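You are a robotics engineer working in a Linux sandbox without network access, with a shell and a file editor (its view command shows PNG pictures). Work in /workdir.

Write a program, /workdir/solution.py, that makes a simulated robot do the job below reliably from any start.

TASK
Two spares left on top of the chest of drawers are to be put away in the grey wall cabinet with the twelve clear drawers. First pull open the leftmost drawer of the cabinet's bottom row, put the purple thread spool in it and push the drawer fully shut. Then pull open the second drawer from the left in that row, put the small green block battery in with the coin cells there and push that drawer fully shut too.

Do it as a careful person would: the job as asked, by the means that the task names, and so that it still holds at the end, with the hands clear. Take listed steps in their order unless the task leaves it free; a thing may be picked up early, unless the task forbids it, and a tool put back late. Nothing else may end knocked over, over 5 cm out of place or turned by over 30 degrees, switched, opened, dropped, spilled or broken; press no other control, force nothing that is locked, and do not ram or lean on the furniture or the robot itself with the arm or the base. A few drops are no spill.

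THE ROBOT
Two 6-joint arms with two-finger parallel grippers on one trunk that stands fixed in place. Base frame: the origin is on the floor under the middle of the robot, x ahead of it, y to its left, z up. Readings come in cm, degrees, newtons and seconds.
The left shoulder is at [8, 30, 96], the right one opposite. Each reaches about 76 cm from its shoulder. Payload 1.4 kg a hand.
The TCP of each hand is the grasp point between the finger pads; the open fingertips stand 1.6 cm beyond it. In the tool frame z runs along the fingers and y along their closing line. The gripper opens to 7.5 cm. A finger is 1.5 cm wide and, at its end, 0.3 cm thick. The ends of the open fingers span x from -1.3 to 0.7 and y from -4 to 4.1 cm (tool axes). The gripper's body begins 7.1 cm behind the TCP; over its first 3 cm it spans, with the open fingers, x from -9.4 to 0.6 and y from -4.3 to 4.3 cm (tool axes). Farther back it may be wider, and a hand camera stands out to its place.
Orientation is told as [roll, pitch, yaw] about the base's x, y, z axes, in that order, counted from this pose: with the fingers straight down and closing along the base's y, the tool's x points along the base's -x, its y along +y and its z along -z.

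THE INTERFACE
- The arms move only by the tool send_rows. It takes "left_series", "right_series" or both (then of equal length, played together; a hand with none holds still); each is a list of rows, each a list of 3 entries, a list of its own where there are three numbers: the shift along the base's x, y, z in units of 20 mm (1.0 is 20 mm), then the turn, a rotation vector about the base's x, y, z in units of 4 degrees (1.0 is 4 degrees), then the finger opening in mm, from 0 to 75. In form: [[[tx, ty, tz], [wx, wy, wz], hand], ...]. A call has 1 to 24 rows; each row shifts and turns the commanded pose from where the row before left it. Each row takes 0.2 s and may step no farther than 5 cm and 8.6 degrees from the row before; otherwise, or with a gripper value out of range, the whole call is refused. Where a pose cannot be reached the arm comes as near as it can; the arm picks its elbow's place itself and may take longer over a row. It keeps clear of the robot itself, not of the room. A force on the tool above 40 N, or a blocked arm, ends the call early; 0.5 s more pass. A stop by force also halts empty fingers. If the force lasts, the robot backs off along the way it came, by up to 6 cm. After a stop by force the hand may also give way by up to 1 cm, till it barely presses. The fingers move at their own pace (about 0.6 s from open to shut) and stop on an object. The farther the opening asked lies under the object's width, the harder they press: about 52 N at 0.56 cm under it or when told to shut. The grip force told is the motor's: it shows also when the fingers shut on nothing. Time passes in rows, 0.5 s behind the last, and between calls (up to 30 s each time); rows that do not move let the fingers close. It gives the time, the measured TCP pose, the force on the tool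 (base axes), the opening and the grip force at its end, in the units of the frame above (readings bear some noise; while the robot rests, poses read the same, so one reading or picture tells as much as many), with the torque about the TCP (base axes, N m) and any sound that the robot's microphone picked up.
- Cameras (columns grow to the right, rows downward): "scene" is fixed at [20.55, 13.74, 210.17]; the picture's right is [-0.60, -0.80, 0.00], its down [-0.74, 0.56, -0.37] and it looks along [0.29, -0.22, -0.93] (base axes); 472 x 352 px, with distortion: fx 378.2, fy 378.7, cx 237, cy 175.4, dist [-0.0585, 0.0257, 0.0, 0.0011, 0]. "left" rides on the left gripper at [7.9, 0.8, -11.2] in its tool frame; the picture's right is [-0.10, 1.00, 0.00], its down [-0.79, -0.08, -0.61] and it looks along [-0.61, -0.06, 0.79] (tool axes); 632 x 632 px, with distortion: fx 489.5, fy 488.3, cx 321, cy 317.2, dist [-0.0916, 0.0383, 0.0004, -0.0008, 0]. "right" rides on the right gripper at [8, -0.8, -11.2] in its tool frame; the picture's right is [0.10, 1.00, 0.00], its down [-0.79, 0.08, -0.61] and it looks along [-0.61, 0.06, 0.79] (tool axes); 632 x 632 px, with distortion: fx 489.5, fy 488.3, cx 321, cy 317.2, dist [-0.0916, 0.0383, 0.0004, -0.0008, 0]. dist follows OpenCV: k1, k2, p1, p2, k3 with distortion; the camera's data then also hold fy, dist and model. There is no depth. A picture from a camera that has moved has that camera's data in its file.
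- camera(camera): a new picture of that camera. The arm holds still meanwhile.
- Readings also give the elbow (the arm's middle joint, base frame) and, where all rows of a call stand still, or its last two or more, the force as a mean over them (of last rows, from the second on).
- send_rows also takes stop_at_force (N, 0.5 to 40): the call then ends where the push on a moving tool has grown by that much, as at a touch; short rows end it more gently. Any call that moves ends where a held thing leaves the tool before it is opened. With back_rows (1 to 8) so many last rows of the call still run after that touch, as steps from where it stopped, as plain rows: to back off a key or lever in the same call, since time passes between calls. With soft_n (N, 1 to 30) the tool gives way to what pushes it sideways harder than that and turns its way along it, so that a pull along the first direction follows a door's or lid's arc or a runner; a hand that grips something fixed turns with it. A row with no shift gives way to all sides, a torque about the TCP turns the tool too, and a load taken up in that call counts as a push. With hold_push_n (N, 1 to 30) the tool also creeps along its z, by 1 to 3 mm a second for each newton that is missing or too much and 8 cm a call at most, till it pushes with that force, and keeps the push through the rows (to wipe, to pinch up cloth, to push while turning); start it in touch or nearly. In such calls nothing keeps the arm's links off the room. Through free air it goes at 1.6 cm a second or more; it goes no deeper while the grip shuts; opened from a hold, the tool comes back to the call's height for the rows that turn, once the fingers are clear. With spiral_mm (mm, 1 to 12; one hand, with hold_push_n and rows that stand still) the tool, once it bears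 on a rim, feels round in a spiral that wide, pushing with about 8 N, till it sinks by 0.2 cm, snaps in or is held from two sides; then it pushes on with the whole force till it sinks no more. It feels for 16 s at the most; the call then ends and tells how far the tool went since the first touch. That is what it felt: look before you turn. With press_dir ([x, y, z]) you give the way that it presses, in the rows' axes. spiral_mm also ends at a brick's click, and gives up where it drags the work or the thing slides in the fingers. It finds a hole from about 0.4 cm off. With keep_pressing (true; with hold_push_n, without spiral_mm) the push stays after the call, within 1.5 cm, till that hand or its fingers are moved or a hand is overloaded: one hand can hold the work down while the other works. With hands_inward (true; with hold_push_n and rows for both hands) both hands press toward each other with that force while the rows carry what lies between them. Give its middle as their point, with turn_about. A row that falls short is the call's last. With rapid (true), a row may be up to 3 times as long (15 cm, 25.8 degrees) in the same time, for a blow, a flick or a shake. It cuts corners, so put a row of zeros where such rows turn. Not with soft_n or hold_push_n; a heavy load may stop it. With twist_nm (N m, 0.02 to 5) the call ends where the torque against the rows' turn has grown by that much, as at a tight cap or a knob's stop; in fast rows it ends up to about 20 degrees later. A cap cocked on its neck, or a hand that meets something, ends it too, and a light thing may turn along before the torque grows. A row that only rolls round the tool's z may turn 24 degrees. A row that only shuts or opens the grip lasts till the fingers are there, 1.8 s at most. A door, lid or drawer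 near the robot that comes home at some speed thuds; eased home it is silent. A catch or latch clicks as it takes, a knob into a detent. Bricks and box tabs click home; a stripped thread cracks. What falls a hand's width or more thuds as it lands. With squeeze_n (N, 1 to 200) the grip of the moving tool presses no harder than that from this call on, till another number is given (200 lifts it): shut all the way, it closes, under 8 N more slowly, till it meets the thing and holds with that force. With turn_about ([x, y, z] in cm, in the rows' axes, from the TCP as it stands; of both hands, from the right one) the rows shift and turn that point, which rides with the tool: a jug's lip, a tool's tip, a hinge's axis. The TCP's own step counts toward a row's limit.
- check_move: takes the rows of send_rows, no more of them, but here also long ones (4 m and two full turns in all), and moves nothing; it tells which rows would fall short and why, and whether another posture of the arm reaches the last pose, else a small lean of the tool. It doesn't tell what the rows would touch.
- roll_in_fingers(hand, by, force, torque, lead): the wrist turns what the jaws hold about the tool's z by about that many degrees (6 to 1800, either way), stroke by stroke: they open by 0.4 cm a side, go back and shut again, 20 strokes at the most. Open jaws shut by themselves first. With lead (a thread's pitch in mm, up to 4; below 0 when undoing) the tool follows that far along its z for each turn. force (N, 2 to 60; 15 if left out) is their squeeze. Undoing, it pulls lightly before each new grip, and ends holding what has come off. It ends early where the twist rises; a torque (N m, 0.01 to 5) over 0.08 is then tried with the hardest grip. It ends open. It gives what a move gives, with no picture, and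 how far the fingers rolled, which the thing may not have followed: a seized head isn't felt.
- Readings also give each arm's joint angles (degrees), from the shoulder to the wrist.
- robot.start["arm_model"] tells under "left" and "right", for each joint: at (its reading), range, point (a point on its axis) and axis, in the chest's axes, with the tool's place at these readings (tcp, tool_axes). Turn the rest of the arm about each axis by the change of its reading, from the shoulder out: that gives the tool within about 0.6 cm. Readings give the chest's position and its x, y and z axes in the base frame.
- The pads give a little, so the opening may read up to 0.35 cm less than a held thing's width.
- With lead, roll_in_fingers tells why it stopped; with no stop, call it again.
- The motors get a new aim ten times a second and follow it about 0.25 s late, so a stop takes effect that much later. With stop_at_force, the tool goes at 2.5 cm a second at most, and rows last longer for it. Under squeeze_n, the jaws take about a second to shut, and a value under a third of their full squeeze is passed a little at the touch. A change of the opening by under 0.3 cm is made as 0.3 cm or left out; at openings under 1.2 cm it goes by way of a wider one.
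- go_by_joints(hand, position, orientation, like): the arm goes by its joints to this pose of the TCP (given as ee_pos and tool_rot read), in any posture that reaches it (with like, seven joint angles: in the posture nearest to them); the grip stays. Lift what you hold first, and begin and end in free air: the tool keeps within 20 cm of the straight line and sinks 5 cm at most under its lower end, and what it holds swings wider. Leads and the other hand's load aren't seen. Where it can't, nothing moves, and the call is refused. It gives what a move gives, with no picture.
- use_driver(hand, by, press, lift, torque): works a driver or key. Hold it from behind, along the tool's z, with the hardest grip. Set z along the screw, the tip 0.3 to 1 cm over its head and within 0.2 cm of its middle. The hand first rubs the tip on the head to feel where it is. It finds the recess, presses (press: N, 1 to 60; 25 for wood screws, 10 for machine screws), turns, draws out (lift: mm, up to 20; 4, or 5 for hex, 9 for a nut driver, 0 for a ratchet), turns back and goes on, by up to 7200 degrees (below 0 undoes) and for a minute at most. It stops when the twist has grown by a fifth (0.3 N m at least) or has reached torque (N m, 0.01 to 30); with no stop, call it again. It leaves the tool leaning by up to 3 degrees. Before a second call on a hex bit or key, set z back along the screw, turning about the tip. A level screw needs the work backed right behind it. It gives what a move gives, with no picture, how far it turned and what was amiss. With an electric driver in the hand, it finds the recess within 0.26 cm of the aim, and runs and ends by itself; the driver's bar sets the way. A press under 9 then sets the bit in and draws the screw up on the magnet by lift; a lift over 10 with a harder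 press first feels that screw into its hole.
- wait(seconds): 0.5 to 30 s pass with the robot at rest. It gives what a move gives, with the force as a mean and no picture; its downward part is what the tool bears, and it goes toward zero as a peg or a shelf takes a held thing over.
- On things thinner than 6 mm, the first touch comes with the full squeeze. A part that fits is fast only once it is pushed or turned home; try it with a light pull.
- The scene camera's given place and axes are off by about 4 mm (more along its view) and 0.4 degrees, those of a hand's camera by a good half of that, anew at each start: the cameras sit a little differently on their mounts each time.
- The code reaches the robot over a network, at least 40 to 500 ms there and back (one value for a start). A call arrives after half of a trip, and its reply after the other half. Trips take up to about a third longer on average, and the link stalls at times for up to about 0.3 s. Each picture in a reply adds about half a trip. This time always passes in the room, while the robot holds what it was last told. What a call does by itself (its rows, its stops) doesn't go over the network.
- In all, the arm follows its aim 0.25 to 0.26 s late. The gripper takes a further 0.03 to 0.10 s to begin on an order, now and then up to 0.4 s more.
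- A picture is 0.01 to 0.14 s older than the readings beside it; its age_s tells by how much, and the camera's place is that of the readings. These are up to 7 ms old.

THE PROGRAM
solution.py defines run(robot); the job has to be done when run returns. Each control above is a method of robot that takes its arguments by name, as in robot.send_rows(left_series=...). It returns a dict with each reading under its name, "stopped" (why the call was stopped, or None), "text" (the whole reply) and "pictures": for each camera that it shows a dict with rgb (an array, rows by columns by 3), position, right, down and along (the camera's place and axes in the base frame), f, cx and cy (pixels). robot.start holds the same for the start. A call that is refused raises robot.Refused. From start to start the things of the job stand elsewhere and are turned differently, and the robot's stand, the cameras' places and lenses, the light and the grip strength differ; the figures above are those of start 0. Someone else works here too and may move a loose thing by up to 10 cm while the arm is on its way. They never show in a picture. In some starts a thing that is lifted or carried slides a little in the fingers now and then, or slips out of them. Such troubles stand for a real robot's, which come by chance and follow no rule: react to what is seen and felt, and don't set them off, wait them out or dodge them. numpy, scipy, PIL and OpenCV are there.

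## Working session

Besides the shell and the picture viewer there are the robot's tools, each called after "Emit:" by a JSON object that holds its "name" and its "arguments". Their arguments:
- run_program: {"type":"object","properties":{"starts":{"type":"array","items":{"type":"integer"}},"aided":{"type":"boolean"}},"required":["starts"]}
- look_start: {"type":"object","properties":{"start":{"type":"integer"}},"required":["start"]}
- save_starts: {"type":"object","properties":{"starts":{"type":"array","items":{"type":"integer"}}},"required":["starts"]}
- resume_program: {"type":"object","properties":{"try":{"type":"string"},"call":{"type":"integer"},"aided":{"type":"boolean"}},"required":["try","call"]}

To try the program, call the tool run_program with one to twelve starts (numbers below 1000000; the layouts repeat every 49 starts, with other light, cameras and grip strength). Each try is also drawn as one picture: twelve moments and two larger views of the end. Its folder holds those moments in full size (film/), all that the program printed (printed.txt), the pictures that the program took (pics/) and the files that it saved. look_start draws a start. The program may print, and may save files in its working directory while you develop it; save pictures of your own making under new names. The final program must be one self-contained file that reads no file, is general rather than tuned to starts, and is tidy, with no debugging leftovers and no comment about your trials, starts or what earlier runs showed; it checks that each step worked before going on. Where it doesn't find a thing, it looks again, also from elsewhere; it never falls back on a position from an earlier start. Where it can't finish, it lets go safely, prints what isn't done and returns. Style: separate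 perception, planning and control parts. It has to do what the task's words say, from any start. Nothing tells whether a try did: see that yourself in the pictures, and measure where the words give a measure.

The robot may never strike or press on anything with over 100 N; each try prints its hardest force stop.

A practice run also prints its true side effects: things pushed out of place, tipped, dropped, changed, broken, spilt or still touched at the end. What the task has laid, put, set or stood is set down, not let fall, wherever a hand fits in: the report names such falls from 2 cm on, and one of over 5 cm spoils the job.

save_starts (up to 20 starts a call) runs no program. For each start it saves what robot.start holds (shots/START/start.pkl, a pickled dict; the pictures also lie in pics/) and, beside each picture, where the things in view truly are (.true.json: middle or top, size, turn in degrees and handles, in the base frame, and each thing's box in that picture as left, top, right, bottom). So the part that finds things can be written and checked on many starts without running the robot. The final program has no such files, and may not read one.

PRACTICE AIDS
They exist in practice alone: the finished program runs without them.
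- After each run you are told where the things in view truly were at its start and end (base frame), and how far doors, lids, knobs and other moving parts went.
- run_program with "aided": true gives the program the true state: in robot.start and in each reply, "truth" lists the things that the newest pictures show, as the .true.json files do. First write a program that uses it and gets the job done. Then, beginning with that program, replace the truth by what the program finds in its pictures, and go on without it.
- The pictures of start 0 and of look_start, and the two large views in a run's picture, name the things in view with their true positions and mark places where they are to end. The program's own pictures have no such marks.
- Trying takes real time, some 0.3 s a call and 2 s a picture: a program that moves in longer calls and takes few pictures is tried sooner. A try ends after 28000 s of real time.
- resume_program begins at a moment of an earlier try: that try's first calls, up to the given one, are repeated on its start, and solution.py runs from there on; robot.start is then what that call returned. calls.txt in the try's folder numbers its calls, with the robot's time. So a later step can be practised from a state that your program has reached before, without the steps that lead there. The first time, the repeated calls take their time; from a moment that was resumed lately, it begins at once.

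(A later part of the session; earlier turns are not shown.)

```bash
cd /workdir; ls; cat build.sh; wc -l src/*
```

```text
__pycache__
build.sh
dev
old
pics
runs
shots
solution.py
src
start0
#!/bin/sh
# build.sh [dev]
cd /workdir
if [ "$1" = dev ]; then cat src/a_geometry.py src/b_cabinet.py src/c_items.py src/d_planning.py src/e_control.py src/f_task.py dev/tail.py > solution.py
else cat src/a_geometry.py src/b_cabinet.py src/c_items.py src/d_planning.py src/e_control.py src/f_task.py | grep -v '# DBG$' > solution.py; fi
python -c "import solution"
  191 src/a_geometry.py
  281 src/b_cabinet.py
  261 src/c_items.py
  381 src/d_planning.py
  220 src/e_control.py
  417 src/f_task.py
 1751 total
```

```bash
cd /workdir; cat src/d_planning.py
```

```text
# ======================================================================================
# Planning: what is known of the room, and free ways through it
# A drawer's frame is the cabinet's, moved to the drawer's middle line and out with it.
# ======================================================================================

TOP_FRONT, TOP_LEFT, TOP_RIGHT = -29.0, 20.0, -60.0
TRAVEL = 12.5
TAB = np.array([-0.8, 0.0, 5.33])
INNER_FACE, INNER_HALF_WIDTH, FLOOR, RIM = 0.35, 4.15, 0.93, 9.1

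FINGER_CORNER = np.array([0.8, 0.0, 1.35])
FINGER_END = np.array([0.5, 0.0, 1.6])
CAMERA = np.array([8.0, 0.8, -11.2])
FINGER_BALLS = np.array([[0.35, 0.15, 1.0, 0.55], [-0.1, 0.25, 0.0, 0.9], [-0.2, 0.5, -1.6, 1.0],
                         [-1.7, 0.4, -1.6, 0.9], [-0.5, 1.0, -3.6, 1.3], [-3.0, 1.0, -3.8, 1.4],
                         [-0.6, 1.3, -5.8, 1.5], [-4.0, 1.3, -5.8, 1.6]])
HAND_BALLS = np.array([[x, y, -8.5, 1.9] for x in (-1.0, -4.4, -7.8) for y in (-4.0, 0.0, 4.0)]
                      + [[-4.4, 0, z, 3.2] for z in (-11.5, -15.0, -18.0)] + [[1.0, 0, -12.5, 1.4]])
CAMERA_BALLS = np.array([[8.1, -0.8, -11.8, 1.6], [8.1, 0.8, -11.8, 1.6], [4.5, 0, -12.5, 1.4]])


class Solid:
    """A box with rounded edges."""

    def __init__(self, T, half, radius=0.0):
        self.into, self.half, self.radius = inverse(T), np.asarray(half, float), radius

    @staticmethod
    def spanning(T, low, high):
        return Solid(T @ pose(np.add(low, high) / 2), np.subtract(high, low) / 2)

    @staticmethod
    def standing(kind, foot):
        return Solid(foot @ pose([0, 0, kind.half[2]]), kind.half, kind.radius)

    def distance(self, points):
        beyond = np.abs(apply(self.into, points)) - self.half
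        return np.linalg.norm(np.maximum(beyond, 0), axis=-1) + np.minimum(beyond.max(-1), 0) - self.radius


def drawer_solid(frame):
    return Solid.spanning(frame, [-1.7, -4.5, 0.2], [15, 4.5, RIM])


class Layout:
    """Where the cabinet, its drawers, the spares and the things beside them are."""

    def __init__(self, calibration):
        self.calibration = calibration
        self.travel = [0.0] * COLUMNS
        self.bystanders, self.spares = {}, {}

    @property
    def cabinet(self):
        return self.calibration.cabinet

    def on_top(self, x, y):
        """The point of the top under a place that is given in the cabinet's frame."""
        return np.append(apply(self.cabinet, [x, y, 0.0])[:2], TOP_HEIGHT)

    def may_show_spare(self, eye, place):
        """Whether a place lies on the top, and is neither in the box nor hidden by it."""
        x, y, _ = apply(inverse(self.cabinet), place)
        box, ray = self.bystanders.get(BatteryBox), np.linspace(place, eye, 80)
        hidden = box is not None and Solid.standing(BatteryBox, box).distance(ray).min() < -0.2
        return TOP_FRONT - 3 < x < 4.5 and TOP_RIGHT - 3 < y < TOP_LEFT + 3 and not hidden

    def drawer(self, column):
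        return self.cabinet @ pose([-self.travel[column], -(column + 0.5) * CELL_WIDTH, 0.0])

    def furniture(self, wanted=None):
        """The cabinet, the wall, the open drawers and the room under the cabinet, which counts as
        taken except as far as the wanted spare is in it."""
        if not self.calibration.known:
            return []
        width, height = COLUMNS * CELL_WIDTH, ROWS * CELL_HEIGHT
        free = (inverse(self.cabinet) @ self.spares[wanted])[0, 3] + 2.2 if wanted in self.spares else -np.inf
        return ([Solid.spanning(self.cabinet, [-1.7, -width - 0.6, -0.3], [16, 0.6, height + 0.6]),
                 Solid.spanning(self.cabinet, [max(-2.3, free), -width, -40], [16, 0, -5]),
                 Solid.spanning(self.cabinet, [15, -150, -100], [50, 150, 100])]
                + [drawer_solid(self.drawer(column)) for column in range(COLUMNS) if self.travel[column] > 0])

    def loose_things(self, without=None):
        spares = [Solid(T, shape.half - 0.5, 0.5) for shape, T in self.spares.items() if shape is not without]
        return [Solid.standing(kind, foot) for kind, foot in self.bystanders.items()] + spares


def parked_tool(kinematics):
    return pose([27, 32 * kinematics.side, 110], aim(40))


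def body_balls(kinematics, angles, gap, load=None):
    """Balls (x, y, z, radius) that cover an arm, its hand and a load (its pose in the tool's frame)."""
    tool, joints, axes = kinematics.forward(angles)
    finger = FINGER_BALLS + [0, gap / 2, 0, 0]
    balls = [finger, finger * [1, -1, 1, 1], HAND_BALLS, CAMERA_BALLS]
    if load is not None:
        balls.append(np.column_stack([apply(load, [[0, 0, -0.9], [0, 0, 0.9]]), [1.6, 1.6]]))
    balls = np.vstack(balls)
    wrist = apply(tool, kinematics.wrist)
    motor = axes[4] * np.sign(axes[4] @ np.cross(wrist - joints[3], np.cross(UP, wrist - joints[1])))
    links = np.vstack([np.linspace(joints[1], joints[2], 7)[2:], np.linspace(joints[2], joints[3], 7)[1:],
                       (joints[3] + wrist) / 2, np.linspace(wrist, wrist + 7.0 * motor, 3)])
    return np.vstack([np.column_stack([apply(tool, balls[:, :3]), balls[:, 3]]),
                      np.column_stack([links, np.full(len(links), 3.8)])])


class FreeRoom:
    """Judges and plans an arm's moves, in true joint angles, while the other arm is parked."""

    WANTED, LEAST = 3.0, 0.3

    def __init__(self, kinematics, other, solids, gap, load=None):
        self.kin, self.solids, self.gap, self.load = kinematics, solids, gap, load
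        self.other = body_balls(other, other.solve(parked_tool(other)), 7.5)

    def clearances(self, postures, gap=None):
        """The least room round the arm in each posture. Room over the top counts double."""
        balls = np.array([body_balls(self.kin, angles, gap or self.gap, self.load) for angles in postures])
        middles, radii = balls[..., :3], balls[..., 3]
        to_other = np.linalg.norm(middles[:, :, None] - self.other[:, :3], axis=-1) - self.other[:, 3] - 2.0
        distances = np.min([solid.distance(middles) for solid in self.solids] + [to_other.min(-1)], axis=0)
        return np.minimum(distances - radii, 2 * (middles[..., 2] - radii - TOP_HEIGHT + 0.6)).min(axis=1)

    def clearance_at(self, tools, gap=None):
        """The least room round the arm at these poses; minus infinity if one is out of reach."""
        postures = [self.kin.solve(tool, 1.0, 4.0) for tool in tools]
        return -np.inf if any(angles is None for angles in postures) else self.clearances(postures, gap).min()

    def sight(self, tools, point):
        """The least room round the lines from the hand's camera, at these poses, to a point."""
        eyes = np.array([apply(tool, CAMERA * [1, self.kin.side, 1]) for tool in tools])
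        return min(solid.distance(np.linspace(eyes, point, 24)).min() for solid in self.solids)

    def leg(self, a, b, least):
        """The cost of going straight by the joints; infinite with less room than `least`."""
        length = np.linalg.norm((b - a) * [0.8, 0.8, 0.7, 0.4, 0.3, 0.15])
        clearances = self.clearances(np.linspace(a, b, int(length / 2.0) + 2))
        tightness = np.mean(np.maximum(self.WANTED - clearances, 0) ** 2)
        return length * (1 + 6 * tightness) if clearances.min() > least else np.inf

    def waypoints(self, a, b):
        """Postures above and behind both ends, and in the open room in front of the robot."""
        ends = [self.kin.forward(angles)[0] for angles in (a, b)]
        outward = lambda T: turn([0, 0, self.kin.bearing(T[:3, 3])])[:, 0]
        tools = [shifted(T, up * UP - back * outward(T))
                 for T in ends for back in (0, 6, 12) for up in (0, 6, 12) if back or up]
        y = 0.4 * (ends[0][1, 3] + ends[1][1, 3]) + 0.2 * self.kin.foot[1]
        tools += [pose([x, y, z], aim(dip, self.kin.bearing([x, y, z])))
                  for x in (28, 35, 42) for z in (102, 110, 118) for dip in (15, 45)]
        return [angles for angles in map(self.kin.solve, tools) if angles is not None]

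    def route(self, a, b):
        """The corners of the best way from one posture to another, or None."""
        at_ends = self.clearances([a, b]).min()
        if self.leg(a, b, min(self.WANTED, at_ends) - 0.1) < np.inf:
            return [b]
        least = min(self.LEAST, at_ends - 0.1)
        stops = self.waypoints(a, b)
        first = np.array([self.leg(a, stop, least) for stop in stops])
        last = np.array([self.leg(stop, b, least) for stop in stops])
        options = [(self.leg(a, b, least), [b])]
        options += [(cost + 3, [stop, b]) for cost, stop in zip(first + last, stops)]
        options += [(first[i] + self.leg(stops[i], stops[j], least) + last[j] + 6, [stops[i], stops[j], b])
                    for i in np.argsort(first)[:5] for j in np.argsort(last)[:5]]
        cost, corners = min(options, key=lambda option: option[0])
        return corners if cost < np.inf else None


def overlooks(kinematics, place, round_number):
    """Tool poses from which the hand's camera sees a place on the top closely, the best first.
    Each round begins from another side."""
    headings = kinematics.bearing(place) + np.roll([0, -25, 25], round_number)
    return [pose([*place[:2], TOP_HEIGHT + up] - back * turn([0, 0, heading])[:, 0], aim(58, heading))
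            for back, up in ((10, 15), (15, 16), (20, 20)) for heading in headings]


# ======================================================================================
# Planning: grasps
# ======================================================================================

def heading_of(direction):
    return np.degrees(np.arctan2(direction[1], direction[0]))


def stands(T):
    return abs(T[2, 2]) > 0.8


def resting(shape, T):
    """The same pose at the height at which the spare rests on the top."""
    return pose([*T[:2, 3], TOP_HEIGHT + half_extent(shape, T[:3, :3], UP)], T[:3, :3])


class Grasp:
    """A grip with the fingers' ends on one end of a spare, so that it hangs far below them."""

    DEPTH, PLAY, STAND_OFF = 1.0, 2.4, 7.0

    def __init__(self, shape, T, dip, heading):
        self.shape, self.dip, self.heading = shape, dip, heading
        self.axes = aim(dip, heading)
        self.width = 2 * half_extent(shape, T[:3, :3], self.axes[:, 1])

    def tool(self, T, back=0.0):
        """The tool's pose for the spare at T, or so far back along the fingers."""
        ahead = turn([0, 0, self.heading])[:, 0]
        height = half_extent(self.shape, T[:3, :3], UP)
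        up = height - self.DEPTH if stands(T) else max(0.55 - height, -0.8)
        along = self.shape.half[2] - 1.05 if abs(ahead @ T[:3, 2]) > 0.7 else 0.9 - 0.018 * self.dip
        corner = T[:3, 3] + up * UP + along * ahead
        return pose(corner - self.axes @ (FINGER_CORNER + [0, 0, back]), self.axes)

    def lifted(self, T):
        return shifted(self.tool(T), 3.0 * UP)

    def resembles(self, other):
        return abs(wrap(self.heading - other.heading)) < 15 and abs(self.dip - other.dip) < 15

    def cost(self, room, T):
        """Grows with a lack of room round the arm, a hindered view and a bend of the wrist."""
        tools = [self.tool(T, back) for back in (0.0, 2.0, 4.5, self.STAND_OFF)]
        clearance = room.clearance_at(tools + [self.lifted(T)], self.width + self.PLAY)
        if clearance < -0.3:
            return np.inf
        hindrance = max(1.2 - room.sight(tools, T[:3, 3]), 0)
        bend = wrap(self.heading - room.kin.bearing(T[:3, 3]))
        return 1.5 * max(2.5 - clearance, 0) ** 2 + 1.2 * hindrance ** 2 + (bend / 45) ** 2


def grasp_options(kinematics, shape, T, for_drawer=False):
    """The grasps to choose from, or only those that suit the drawer best."""
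    if not stands(T):
        headings = heading_of(T[:3, 2]) + np.arange(0, 360, 180 if for_drawer else 90)
        dips = (60,) if for_drawer else (44, 52, 60, 70, 80, 90)
    else:
        sides = np.arange(-60, 61, 10) if shape.round else np.arange(0, 360, 90)
        headings = sides + (kinematics.bearing(T[:3, 3]) if shape.round else heading_of(T[:3, 0]))
        dips = (25,) if for_drawer else (25, 30, 36, 44, 54, 66, 80)
    return [Grasp(shape, T, dip, heading) for heading in headings for dip in dips]


class Pick:
    """The best grasp of one arm, and whether the spare goes straight to its drawer or by way of
    a better place on the top. Grasps like those that have failed cost more."""

    def __init__(self, room, errand, T, drawer, failed, detour_cost):
        T = resting(errand.shape, T)
        self.cost, self.grasp, self.direct = np.inf, None, False
        release_costs = {}
        for grasp in grasp_options(room.kin, errand.shape, T):
            cost = grasp.cost(room, T) + 0.7 * sum(map(grasp.resembles, failed))
            if cost >= self.cost:
                continue
            kind = grasp.dip, round(grasp.width)
            if kind not in release_costs:
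                held = inverse(grasp.tool(T)) @ T
                release_costs[kind] = Release(room.kin, drawer, errand, held, grasp.width).cost
            later = min(release_costs[kind], detour_cost)
            if cost + later < self.cost:
                self.cost, self.grasp, self.direct = cost + later, grasp, later < detour_cost


def away_from_edges(layout, room, tool):
    """The pose that has a lifted spare well in from the top's edges, as far as there is room."""
    x, y, _ = apply(inverse(layout.cabinet), tool[:3, 3])
    shift = layout.on_top(max(x, TOP_FRONT + 9), min(y, TOP_LEFT - 9)) - layout.on_top(x, y)
    for farther in line_of_poses(tool, shifted(tool, shift), 1.0, 1.0):
        if room.clearance_at([farther]) < 2.0:
            break
        tool = farther
    return tool


def resting_place(layout, room, next_room, grasp, T):
    """A free spot for a spare that was taken at T, where the next arm gets a good grasp on it.

    Gives the spare's pose there and the grasp that goes with it, or None."""
    shape, T, things = grasp.shape, resting(grasp.shape, T), layout.loose_things(grasp.shape)
    best, best_cost = None, np.inf
    for spot in (layout.on_top(x, y) for x in (-19, -15, -23) for y in range(-16, 13, 4)):
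        elbow_room = min([thing.distance(spot) for thing in things] + [9.0])
        for heading in room.kin.bearing(spot) + np.arange(-75, 76, 25) if elbow_room > 3.5 else []:
            moved = pose([*spot[:2], T[2, 3]], turn([0, 0, heading - grasp.heading]) @ T[:3, :3])
            there = Grasp(shape, moved, grasp.dip, heading)
            cost = there.cost(room, moved) - 0.3 * elbow_room
            if cost < best_cost:
                options = grasp_options(next_room.kin, shape, moved, for_drawer=True)
                cost += min(option.cost(next_room, moved) for option in options)
            if cost < best_cost:
                best, best_cost = (moved, there), cost
    return best


# ======================================================================================
# Planning: the way into a drawer
# ======================================================================================

def surface_points(shape):
    if shape.round:
        return np.vstack([ring(shape.half[0], z) for z in (-shape.half[2], shape.half[2])])
    return np.array([[x, y, z] for x in (-1, 1) for y in (-1, 1) for z in (-1, 1)]) * shape.half


def hand_underside(gap):
    """Points along the outer edges of the flat side of the fingers and of the gripper's body."""
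    z = np.arange(FINGER_CORNER[2], -14, -0.2)
    y = np.where(z > -7.1, gap / 2 + np.interp(z, [-5.35, -1.38, 1.3], [2.35, 0.64, 0.16]), 4.3)
    return np.vstack([np.column_stack([np.full(len(z), FINGER_CORNER[0]), side * y, z]) for side in (-1, 1)])


class Release:
    """Where to let a held spare go in an open drawer: as low as the arm's reach and the rim allow,
    and if possible behind the drawer's contents, where it cannot tumble into them."""

    OPENING, WALL_ROOM, ENTRY, MOST_FALL = 0.9, 0.55, 3.0, 4.5

    def __init__(self, kinematics, drawer, errand, held, width):
        self.kin, self.drawer, self.held = kinematics, drawer, held
        self.points = apply(held, surface_points(errand.shape))
        self.underside = hand_underside(width + self.OPENING)
        self.cost = np.inf
        for rank, behind in enumerate(errand.places):
            for heading in np.linspace(0, kinematics.bearing(drawer[:3, 3]), 5):
                for dip in np.arange(2.0, 36.0):
                    tool, fall = self.lowest(aim(dip, heading), behind)
                    tilt = np.degrees(np.arccos(min(abs((tool @ held)[2, 2]), 1.0)))
                    cost = fall + 1.2 * rank + 0.01 * abs(heading) + 0.03 * min(tilt, 30)
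                    if cost < self.cost and fall < self.MOST_FALL and self.possible(tool):
                        self.cost, self.fall, self.tool = cost, fall, tool
                        self.dip, self.heading = dip, heading

    def possible(self, tool):
        """Whether a pose is in reach, and keeps the hand's camera off the drawer and the spare
        and the fingers off the cabinet."""
        by_camera = drawer_solid(np.eye(4)).distance(apply(tool, CAMERA_BALLS[:, :3])) - CAMERA_BALLS[:, 3]
        x, _, z = apply(tool, np.vstack([self.points, FINGER_END - [1, 0, 0]])).T
        return (by_camera.min() > 0.2 and np.maximum(TRAVEL - x, RIM - z).min() > 0.7
                and self.kin.solve(self.drawer @ tool, 0.45, 2.0) is not None)

    def lowest(self, axes, behind):
        """The tool's lowest pose in the drawer's frame with these axes and the spare's foot so far
        behind the drawer's front, and the spare's fall from there."""
        points = self.points @ axes.T
        foot = points[points[:, 2] < points[:, 2].mean()].mean(0)
        x = INNER_FACE + max(behind - foot[0], self.WALL_ROOM - points[:, 0].min())
        underside = self.underside @ axes.T + [x, -foot[1], 0]
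        over_rim = (underside[:, 0] < INNER_FACE) | (np.abs(underside[:, 1]) > INNER_HALF_WIDTH - 0.2)
        z = max(RIM - underside[over_rim, 2].min(), FLOOR - points[:, 2].min())
        return pose([x, -foot[1], z], axes), z + points[:, 2].min() - FLOOR

    def on_the_way(self, share):
        """The steepest possible pose so far along the spare's way from over the rim to its place."""
        spot = apply(self.tool, self.held[:3, 3])
        spot[0] -= (1 - share) * max(spot[0] - self.ENTRY, 0)
        height = (1 - share) * (RIM + 1.2) + share * (FLOOR + self.fall)
        for dip in np.arange(self.dip, -15, -1.0):
            axes = aim(dip, self.heading)
            xy = (spot - axes @ self.held[:3, 3])[:2]
            tool = pose([*xy, height - (self.points @ axes[2]).min()], axes)
            if self.possible(tool):
                break
        return tool

    def before_drawer(self, tool):
        ahead = turn([0, 0, self.heading])[:, 0]
        return shifted(tool, -(tool[0, 3] + 7.0) / ahead[0] * ahead)

    def way_in(self):
        """Tool poses from in front of the drawer, over its rim and down to the release."""
        down = [self.on_the_way(share) for share in np.linspace(0, 1, 7)[:-1]]
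        return [self.drawer @ tool for tool in [self.before_drawer(down[0]), *down, self.tool]]

    def way_out(self):
        """Tool poses that take the empty fingers up over the rim and back."""
        raised = shifted(self.tool, [-0.4, 0, 0.8])
        back = np.clip((RIM + 2.3 - raised[2, 3]) / np.sin(np.radians(self.dip)), 0.5, raised[0, 3] + 2.0)
        over_rim = raised @ pose([0, 0, -back])
        return [self.drawer @ tool for tool in (raised, over_rim, self.before_drawer(over_rim))]
```

```bash
cd /workdir; cat src/f_task.py
```

```text
# ======================================================================================
# Control: looking for things
# ======================================================================================

class Scout:
    """Takes the hands' cameras to where they see things, and notes these in the layout."""

    LOOKOUTS = (([28, 24, 118], 15, -22), ([31, 14, 117], 14, -8), ([26, 30, 114], 10, -35))

    def __init__(self, body):
        self.body, self.layout = body, body.layout
        self.rounds = Counter()

    def go(self, arm, place, dip, heading):
        """Takes a hand to a place. The heading is the left hand's, and mirrored for the right one."""
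        persist(lambda: self.body.travel(arm, pose(place, aim(dip, heading * arm.kin.side))))

    def find_bearings(self, arm):
        """Raises an arm, finds how its camera sits from its fingers, and finds the cabinet with it."""
        calibration = self.body.calibration
        first = arm.look(self.body.robot.start["pictures"][arm.name])
        persist(arm.rise)
        for (x, y, z), dip, heading in self.LOOKOUTS:
            self.go(arm, [x, y * arm.kin.side, z], dip, heading)
            view = arm.look()
            error = mount_error([first, view])
            if error is not None:
                arm.mount_error = error @ arm.mount_error
                first, view = arm.placed(first), arm.placed(view)
            fit = find_cabinet(view)
            if fit:
                if not calibration.known:
                    calibration.begin(view.pose[:3, 3] - fit.camera[:3, 3])
                calibration.update(arm.name, arm.kin, view, fit)
                return persist(self.body.park)
        raise Failure("the cabinet was not found")

    def calibrate(self, arm):
        side = arm.kin.side
        for place, dip, heading in (([-25, -6 + 13 * side, 1], 20, -22), ([-21, -6 + 7 * side, 7], 24, -26)):
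            self.go(arm, apply(self.layout.cabinet, place), dip, heading)
            self.body.sight_cabinet(arm, 2.0)

    def views_of_top(self, arm):
        for aside, heading in ((10, -20), (20, -8)):
            self.go(arm, [25, self.layout.on_top(-16, -6 + aside * arm.kin.side)[1], 110], 62, heading)
            yield arm.look()

    def survey(self, shapes):
        """Finds the cabinet, the spares and the things that stand near them."""
        for arm in self.body.arms:
            self.find_bearings(arm)
        views = []
        for arm in self.body.arms:
            self.calibrate(arm)
            views += [(arm, view) for view in self.views_of_top(arm)]
        views = [arm.placed(view) for arm, view in views]
        for kind in (BatteryBox, SprayBottle):
            foot = find_bystander(views, kind, self.layout.on_top(-16, -8))
            if foot is not None:
                self.layout.bystanders[kind] = foot
        for shape in shapes:
            self.spot(shape, views)

    def spot(self, shape, views):
        """Notes the spare's pose if one of these pictures shows it on the top."""
        T = find_spare(views, shape, self.layout.may_show_spare)
        if T is not None:
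            self.layout.spares[shape] = T
        return T is not None

    def overlook(self, shape, place, arms):
        """Looks closely at a place, with the first of the arms that has room there."""
        for arm in arms:
            arm.opening = 7.5
            for tool in overlooks(arm.kin, place, self.rounds[shape]):
                if self.body.room(arm).clearance_at([tool]) > 2.5:
                    self.body.travel(arm, tool)
                    view = arm.look()
                    self.rounds[shape] += 1
                    for other in set(self.layout.spares) - {shape}:
                        self.spot(other, [view])
                    return self.spot(shape, [view])
        return False

    def locate(self, shape, arms):
        """Looks for a spare where it was last, then over all of the top, then closely part by part.
        A find counts once a look at its place confirms it."""
        def confirmed():
            T = self.layout.spares.get(shape)
            return T is not None and self.overlook(shape, T[:3, 3], arms)

        views = (view for arm in arms for view in self.views_of_top(arm))
        places = [self.layout.on_top(x, y) for y in (16, 2, -12, -26) for x in (-24, -10)]
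        return (confirmed()
                or any(self.spot(shape, [view]) and confirmed() for view in views)
                or any(self.overlook(shape, place, self.body.nearest_first(place)) and confirmed()
                       for place in places))


# ======================================================================================
# Control: a drawer
# ======================================================================================

class Drawer:
    def __init__(self, body, column):
        self.body, self.layout, self.column = body, body.layout, column
        self.arms = body.nearest_first(self.frame[:3, 3])

    @property
    def frame(self):
        return self.layout.drawer(self.column)

    def at_tab(self, x, aside=0.0):
        """The tool with its fingers above and below the tab, x cm farther in than the tab's edge."""
        side = self.arm.kin.side
        return self.frame @ pose(TAB + [x, aside * side, 0], aim(0, -10 * side, 90 * side))

    def at_face(self, x, dip=3.0):
        """The tool with its fingers' ends over the tab, x cm farther in than the drawer's face."""
        axes = aim(dip, self.arm.kin.bearing(self.frame[:3, 3]) / 2.5)
        return self.frame @ pose([x, 0, 7.0] - axes @ FINGER_END, axes)

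    def open(self):
        """Pulls the drawer out to its stop. After a failed pull it is pushed shut for a new start."""
        def attempt():
            if self.layout.travel[self.column] > 0:
                self.shut()
            try:
                self.take_tab()
                self.pull()
            finally:
                self.arm.grip(3.0, 3)
                self.arm.line(self.arm.tool @ pose([0, 0, -5.5]))
        persist(attempt)

    def take_tab(self):
        arm = self.arm
        arm.opening = 3.0
        self.body.travel(arm, self.at_tab(-8, 1))
        sighted = self.body.sight_cabinet(arm) or self.body.sight_cabinet(arm, 2.5)
        arm.line(self.at_tab(-4, 0.5))
        if not (self.body.sight_cabinet(arm) or sighted):
            raise Trouble("the cabinet's front could not be made out")
        arm.line(self.at_tab(-1.2), step=0.8)
        arm.settle(self.at_tab(-1.2), 0.15)
        arm.grip(0.0)
        if not self.holds_tab():
            raise Trouble("the drawer's tab was missed")

    def holds_tab(self):
        return 0.1 < self.arm.gap < 0.6

    def pull(self):
        arm, start, outward = self.arm, self.arm.tool, -self.frame[:3, 0]
        pulled = lambda: (arm.tool - start)[:3, 3] @ outward
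        self.layout.travel[self.column] = TRAVEL
        arm.line(shifted(start, (TRAVEL - 1.5) * outward), step=0.8)
        for beyond in (0.5, 1.0, 1.6, 2.2):
            arm.swing([arm.angles_for(shifted(start, (TRAVEL + beyond) * outward))], 0.4)
            if pulled() > TRAVEL - 0.1:
                break
        if not self.holds_tab() or pulled() < TRAVEL - 0.5:
            raise Trouble("the drawer did not come out")
        arm.swing([arm.angles_for(shifted(start, pulled() * outward))], 0.5)

    def front(self):
        """The colours that show through the open drawer's front."""
        self.arm.opening = 0.0
        self.body.travel(self.arm, self.at_face(-6.0, 15.0))
        self.body.sight_cabinet(self.arm)
        return front_colours(self.arm.look(), self.frame)

    def shut(self):
        if self.layout.travel[self.column] > 0:
            persist(self.push)

    def push(self):
        """Pushes the drawer home with the closed fingers, until its catch takes."""
        arm = self.arm
        arm.opening = 0.0
        self.body.travel(arm, self.at_face(-5.0))
        self.body.sight_cabinet(arm)
        arm.line(self.at_face(-2.2))
        arm.settle(self.at_face(-2.2), 0.2, 2)
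        arm.clicked = False
        try:
            arm.line(self.at_face(TRAVEL - 2.0), step=0.8)
            if not any(self.press_home(beyond) for beyond in (0.8, 1.5, 2.2, 2.9, 3.6)):
                raise Trouble("the drawer did not go home")
            self.layout.travel[self.column] = 0.0
        finally:
            arm.line(arm.tool @ pose([0, 0, -7.0]))

    def press_home(self, beyond):
        """Aims the fingers `beyond` the shut drawer's face, and tells whether the drawer is home:
        flush with the cabinet, and either heard to click or firmly pressed."""
        arm = self.arm
        arm.swing([arm.angles_for(self.at_face(TRAVEL + beyond))], 0.3)
        self.body.sight_cabinet(arm)
        lacking = (self.at_face(TRAVEL) - arm.tool)[:3, 3] @ self.frame[:3, 0]
        print("  shut", round(lacking, 2), arm.clicked, arm.force)  # DBG
        return lacking < 0.7 if arm.clicked else lacking < 0.4 and beyond > 3


# ======================================================================================
# Control: a spare, from the top into its open drawer
# ======================================================================================

class Carrier:
    MOST_STEPS = 16

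    def __init__(self, body, scout, drawer, errand):
        self.body, self.layout, self.scout, self.drawer = body, body.layout, scout, drawer
        self.errand, self.shape = errand, errand.shape
        self.arm = self.grasp = self.held = None
        self.carried, self.misses, self.detours = False, [], 0

    def stow(self):
        """Gets the spare into the drawer, starting over where it was moved, missed or lost."""
        empty, reason = persist(self.drawer.front), "no grasp would do"
        for _ in range(self.MOST_STEPS):
            try:
                if self.holding():
                    self.put_in()
                elif self.carried and has_arrived(empty, self.drawer.front()):
                    return
                elif self.scout.locate(self.shape, self.drawer.arms):
                    self.fetch()
                else:
                    raise Failure(f"the {self.shape.name} is seen neither on the top nor in the drawer")
            except Trouble as trouble:
                reason = trouble
                print("  trouble:", trouble)  # DBG
        raise Failure(reason)

    def holding(self):
        """Whether the spare is in the hand. One that was lost is first looked for under the hand."""
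        if self.held is not None:
            self.arm.grip(0.0, 3)
            if self.arm.gap < 0.3:
                self.layout.spares[self.shape] = resting(self.shape, self.arm.tool @ self.held)
                self.held = None
        return self.held is not None

    def fetch(self):
        """Takes the spare with the arm that does it best. If that grasp won't do for the drawer,
        the spare is moved to a better place on the top."""
        T, self.carried = self.layout.spares[self.shape], False
        failed = [grasp for grasp, place in self.misses if apart(place, T)[0] < 2.5]
        picks = {arm: Pick(self.body.room(arm, self.shape), self.errand, T, self.drawer.frame, failed,
                           detour_cost=8 + 4 * self.detours) for arm in self.drawer.arms}
        arm = min(picks, key=lambda arm: picks[arm].cost)
        grasp = picks[arm].grasp
        if grasp is None:
            raise Trouble(f"no hand can get at the {self.shape.name}")
        print("grasp", arm.name, grasp.dip, round(wrap(grasp.heading)), stands(T), *[f'{p.cost:.1f}{"" if p.direct else "*"}' for p in picks.values()])  # DBG
        self.arm, self.grasp = arm, grasp
        arm.opening = grasp.width + grasp.PLAY
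        self.misses.append((grasp, T))
        self.body.travel(arm, grasp.tool(T, grasp.STAND_OFF))
        try:
            found = self.close_in(T)
            arm.grip(0.0, 5)
            if abs(arm.gap + 0.1 - grasp.width) > 0.5:
                raise Trouble(f"the {self.shape.name} was missed")
        except Trouble:
            arm.grip(grasp.width + grasp.PLAY)
            arm.line(grasp.tool(T, grasp.STAND_OFF))
            raise
        self.misses.pop()
        self.held = inverse(arm.tool) @ found
        self.held[1, 3], self.carried = 0.0, True
        inward = away_from_edges(self.layout, self.body.room(arm, self.shape, self.held), grasp.lifted(found))
        arm.line(grasp.lifted(found), inward, step=0.8)
        self.check_hold()
        if not picks[arm].direct:
            self.set_down()

    def close_in(self, T):
        """Leads the open fingers round the spare by sight. Gives the spare's pose as last seen."""
        arm, grasp = self.arm, self.grasp
        T = self.follow(T, 1.0)
        arm.line(grasp.tool(T, 3.0), step=1.0)
        T = self.follow(T, 0.6)
        arm.line(grasp.tool(T), step=0.8)
        for tolerance in (0.3, 0.35, 0.45, 0.7):
            arm.settle(grasp.tool(T), 0.12, 3)
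            T = self.follow(T, 0.45)
            error = grasp.tool(T)[:3, 3] - arm.tool[:3, 3]
            print("  error", error)  # DBG
            if np.linalg.norm(error * [1, 1, 2]) < tolerance:
                return T
        raise Trouble(f"the fingers did not get round the {self.shape.name}")

    def follow(self, T, slack):
        """The spare's pose in a new picture, if it is still about where the grasp expects it."""
        view = self.arm.look()
        fit = max((SpareFit(view, self.shape, T, [1.5, 1.5, 4, far, far, far / 4], 1.3 * far)
                   for far in (slack, 2 * slack)), key=lambda fit: fit.score)
        print("  follow", round(fit.score, 2), fit.pose[:3, 3])  # DBG
        width = 2 * half_extent(self.shape, fit.pose[:3, :3], self.grasp.axes[:, 1])
        if fit.score < 0.48 or abs(width - self.grasp.width) > 0.6:
            raise Trouble(f"the {self.shape.name} is not where it was seen")
        self.layout.spares[self.shape] = fit.pose
        return fit.pose

    def check_hold(self):
        """Makes sure that the spare is still held, and sees where it sits between the fingers."""
        if self.arm.gap < 0.3:
            raise Trouble(f"the {self.shape.name} slipped out")
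        tool = self.arm.tool
        fit = SpareFit(self.arm.look(), self.shape, tool @ self.held, [0.5, 0.5, 4, 0.3, 0.3, 0.6], 0.8)
        print("  hold", self.arm.gap, round(fit.score, 2), (inverse(tool) @ fit.pose)[:3, 3], change_between(self.held, inverse(tool) @ fit.pose))  # DBG
        if fit.score > 0.6:
            self.held = inverse(tool) @ fit.pose

    def carry(self, tool):
        self.body.travel(self.arm, tool, 2.0, self.shape, self.held)

    def set_down(self):
        """Stands or lays the spare on a free spot of the top."""
        arm = self.arm
        room, next_room = (self.body.room(each, self.shape) for each in (arm, self.drawer.arm))
        place = resting_place(self.layout, room, next_room, self.grasp, self.layout.spares[self.shape])
        if place is None:
            raise Trouble(f"there is no room to set the {self.shape.name} down")
        T, grasp = place
        self.detours += 1
        self.carry(grasp.lifted(T))
        self.check_hold()
        tool = pose(T[:3, 3] - grasp.axes @ self.held[:3, 3], grasp.axes)
        arm.line(shifted(tool, UP), tool, step=0.6)
        arm.settle(tool, 0.12, 3)
        arm.grip(grasp.width + grasp.PLAY)
        self.held, self.carried, self.layout.spares[self.shape] = None, False, T
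        arm.line(grasp.tool(T, grasp.STAND_OFF), step=1.0)

    def free_hand(self):
        if self.holding():
            self.set_down()

    def release(self):
        release = Release(self.arm.kin, self.drawer.frame, self.errand, self.held, self.arm.gap)
        if release.cost == np.inf:
            self.set_down()
            raise Trouble(f"the {self.shape.name} could not be lowered far enough")
        return release

    def put_in(self):
        """Lowers the spare into the drawer and lets it go there."""
        arm = self.arm
        self.carry(self.release().way_in()[0])
        if not (self.body.sight_cabinet(arm) or self.body.sight_cabinet(arm, 2.5)):
            raise Trouble("the cabinet's front could not be made out")
        self.check_hold()
        arm.line(*self.release().way_in()[:2], step=1.0)
        self.body.sight_cabinet(arm, 0.5)
        self.check_hold()
        release = self.release()
        print("  release", round(release.fall, 2), release.dip, round(release.heading))  # DBG
        way = release.way_in()
        arm.settle(way[1], 0.2, 2)
        try:
            arm.line(*way[2:], step=0.6)
            arm.settle(way[-1], 0.15, 2)
            print("  lack", change_between(arm.tool, way[-1]), arm.force)  # DBG
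            arm.look()  # DBG
            arm.grip(arm.gap + release.OPENING)
            self.held = None
            del self.layout.spares[self.shape]
            arm.look()  # DBG
        finally:
            arm.line(*(release.way_out() if self.held is None or arm.gap < 0.3 else way[-2::-1]), step=1.2)


# ======================================================================================
# The job
# ======================================================================================

Errand = namedtuple("Errand", "shape drawer column places")
ERRANDS = (Errand(Spool(), "leftmost bottom drawer", column=0, places=(10.0, 2.2)),
           Errand(Battery(), "second bottom drawer", column=1, places=(11.3, 9.5, 6.8)))


def carried_out(what, *steps):
    """Runs steps in turn and tells whether all of them worked. If not, prints what is not done."""
    try:
        for step in steps:
            step()
    except Failure as failure:
        print(f"Not done: {what}, because {failure}.")
        return False
    return True


def put_away(body, scout, errand):
    """Does an errand as far as it goes. Tells whether the hands are empty and the drawer is shut."""
    drawer = Drawer(body, errand.column)
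    carrier = Carrier(body, scout, drawer, errand)
    carried_out(f"putting the {errand.shape.name} into the {errand.drawer}", drawer.open, carrier.stow)
    return carried_out(f"shutting the {errand.drawer}", lambda: persist(carrier.free_hand), drawer.shut)


def run(robot):
    body = Body(robot)
    scout = Scout(body)
    ready = carried_out("looking round", lambda: scout.survey([errand.shape for errand in ERRANDS]))
    for errand in ERRANDS:
        if ready:
            ready = put_away(body, scout, errand)
        else:
            print(f"Not done: putting the {errand.shape.name} into the {errand.drawer}.")
    carried_out("taking the hands clear", lambda: persist(body.park))
```

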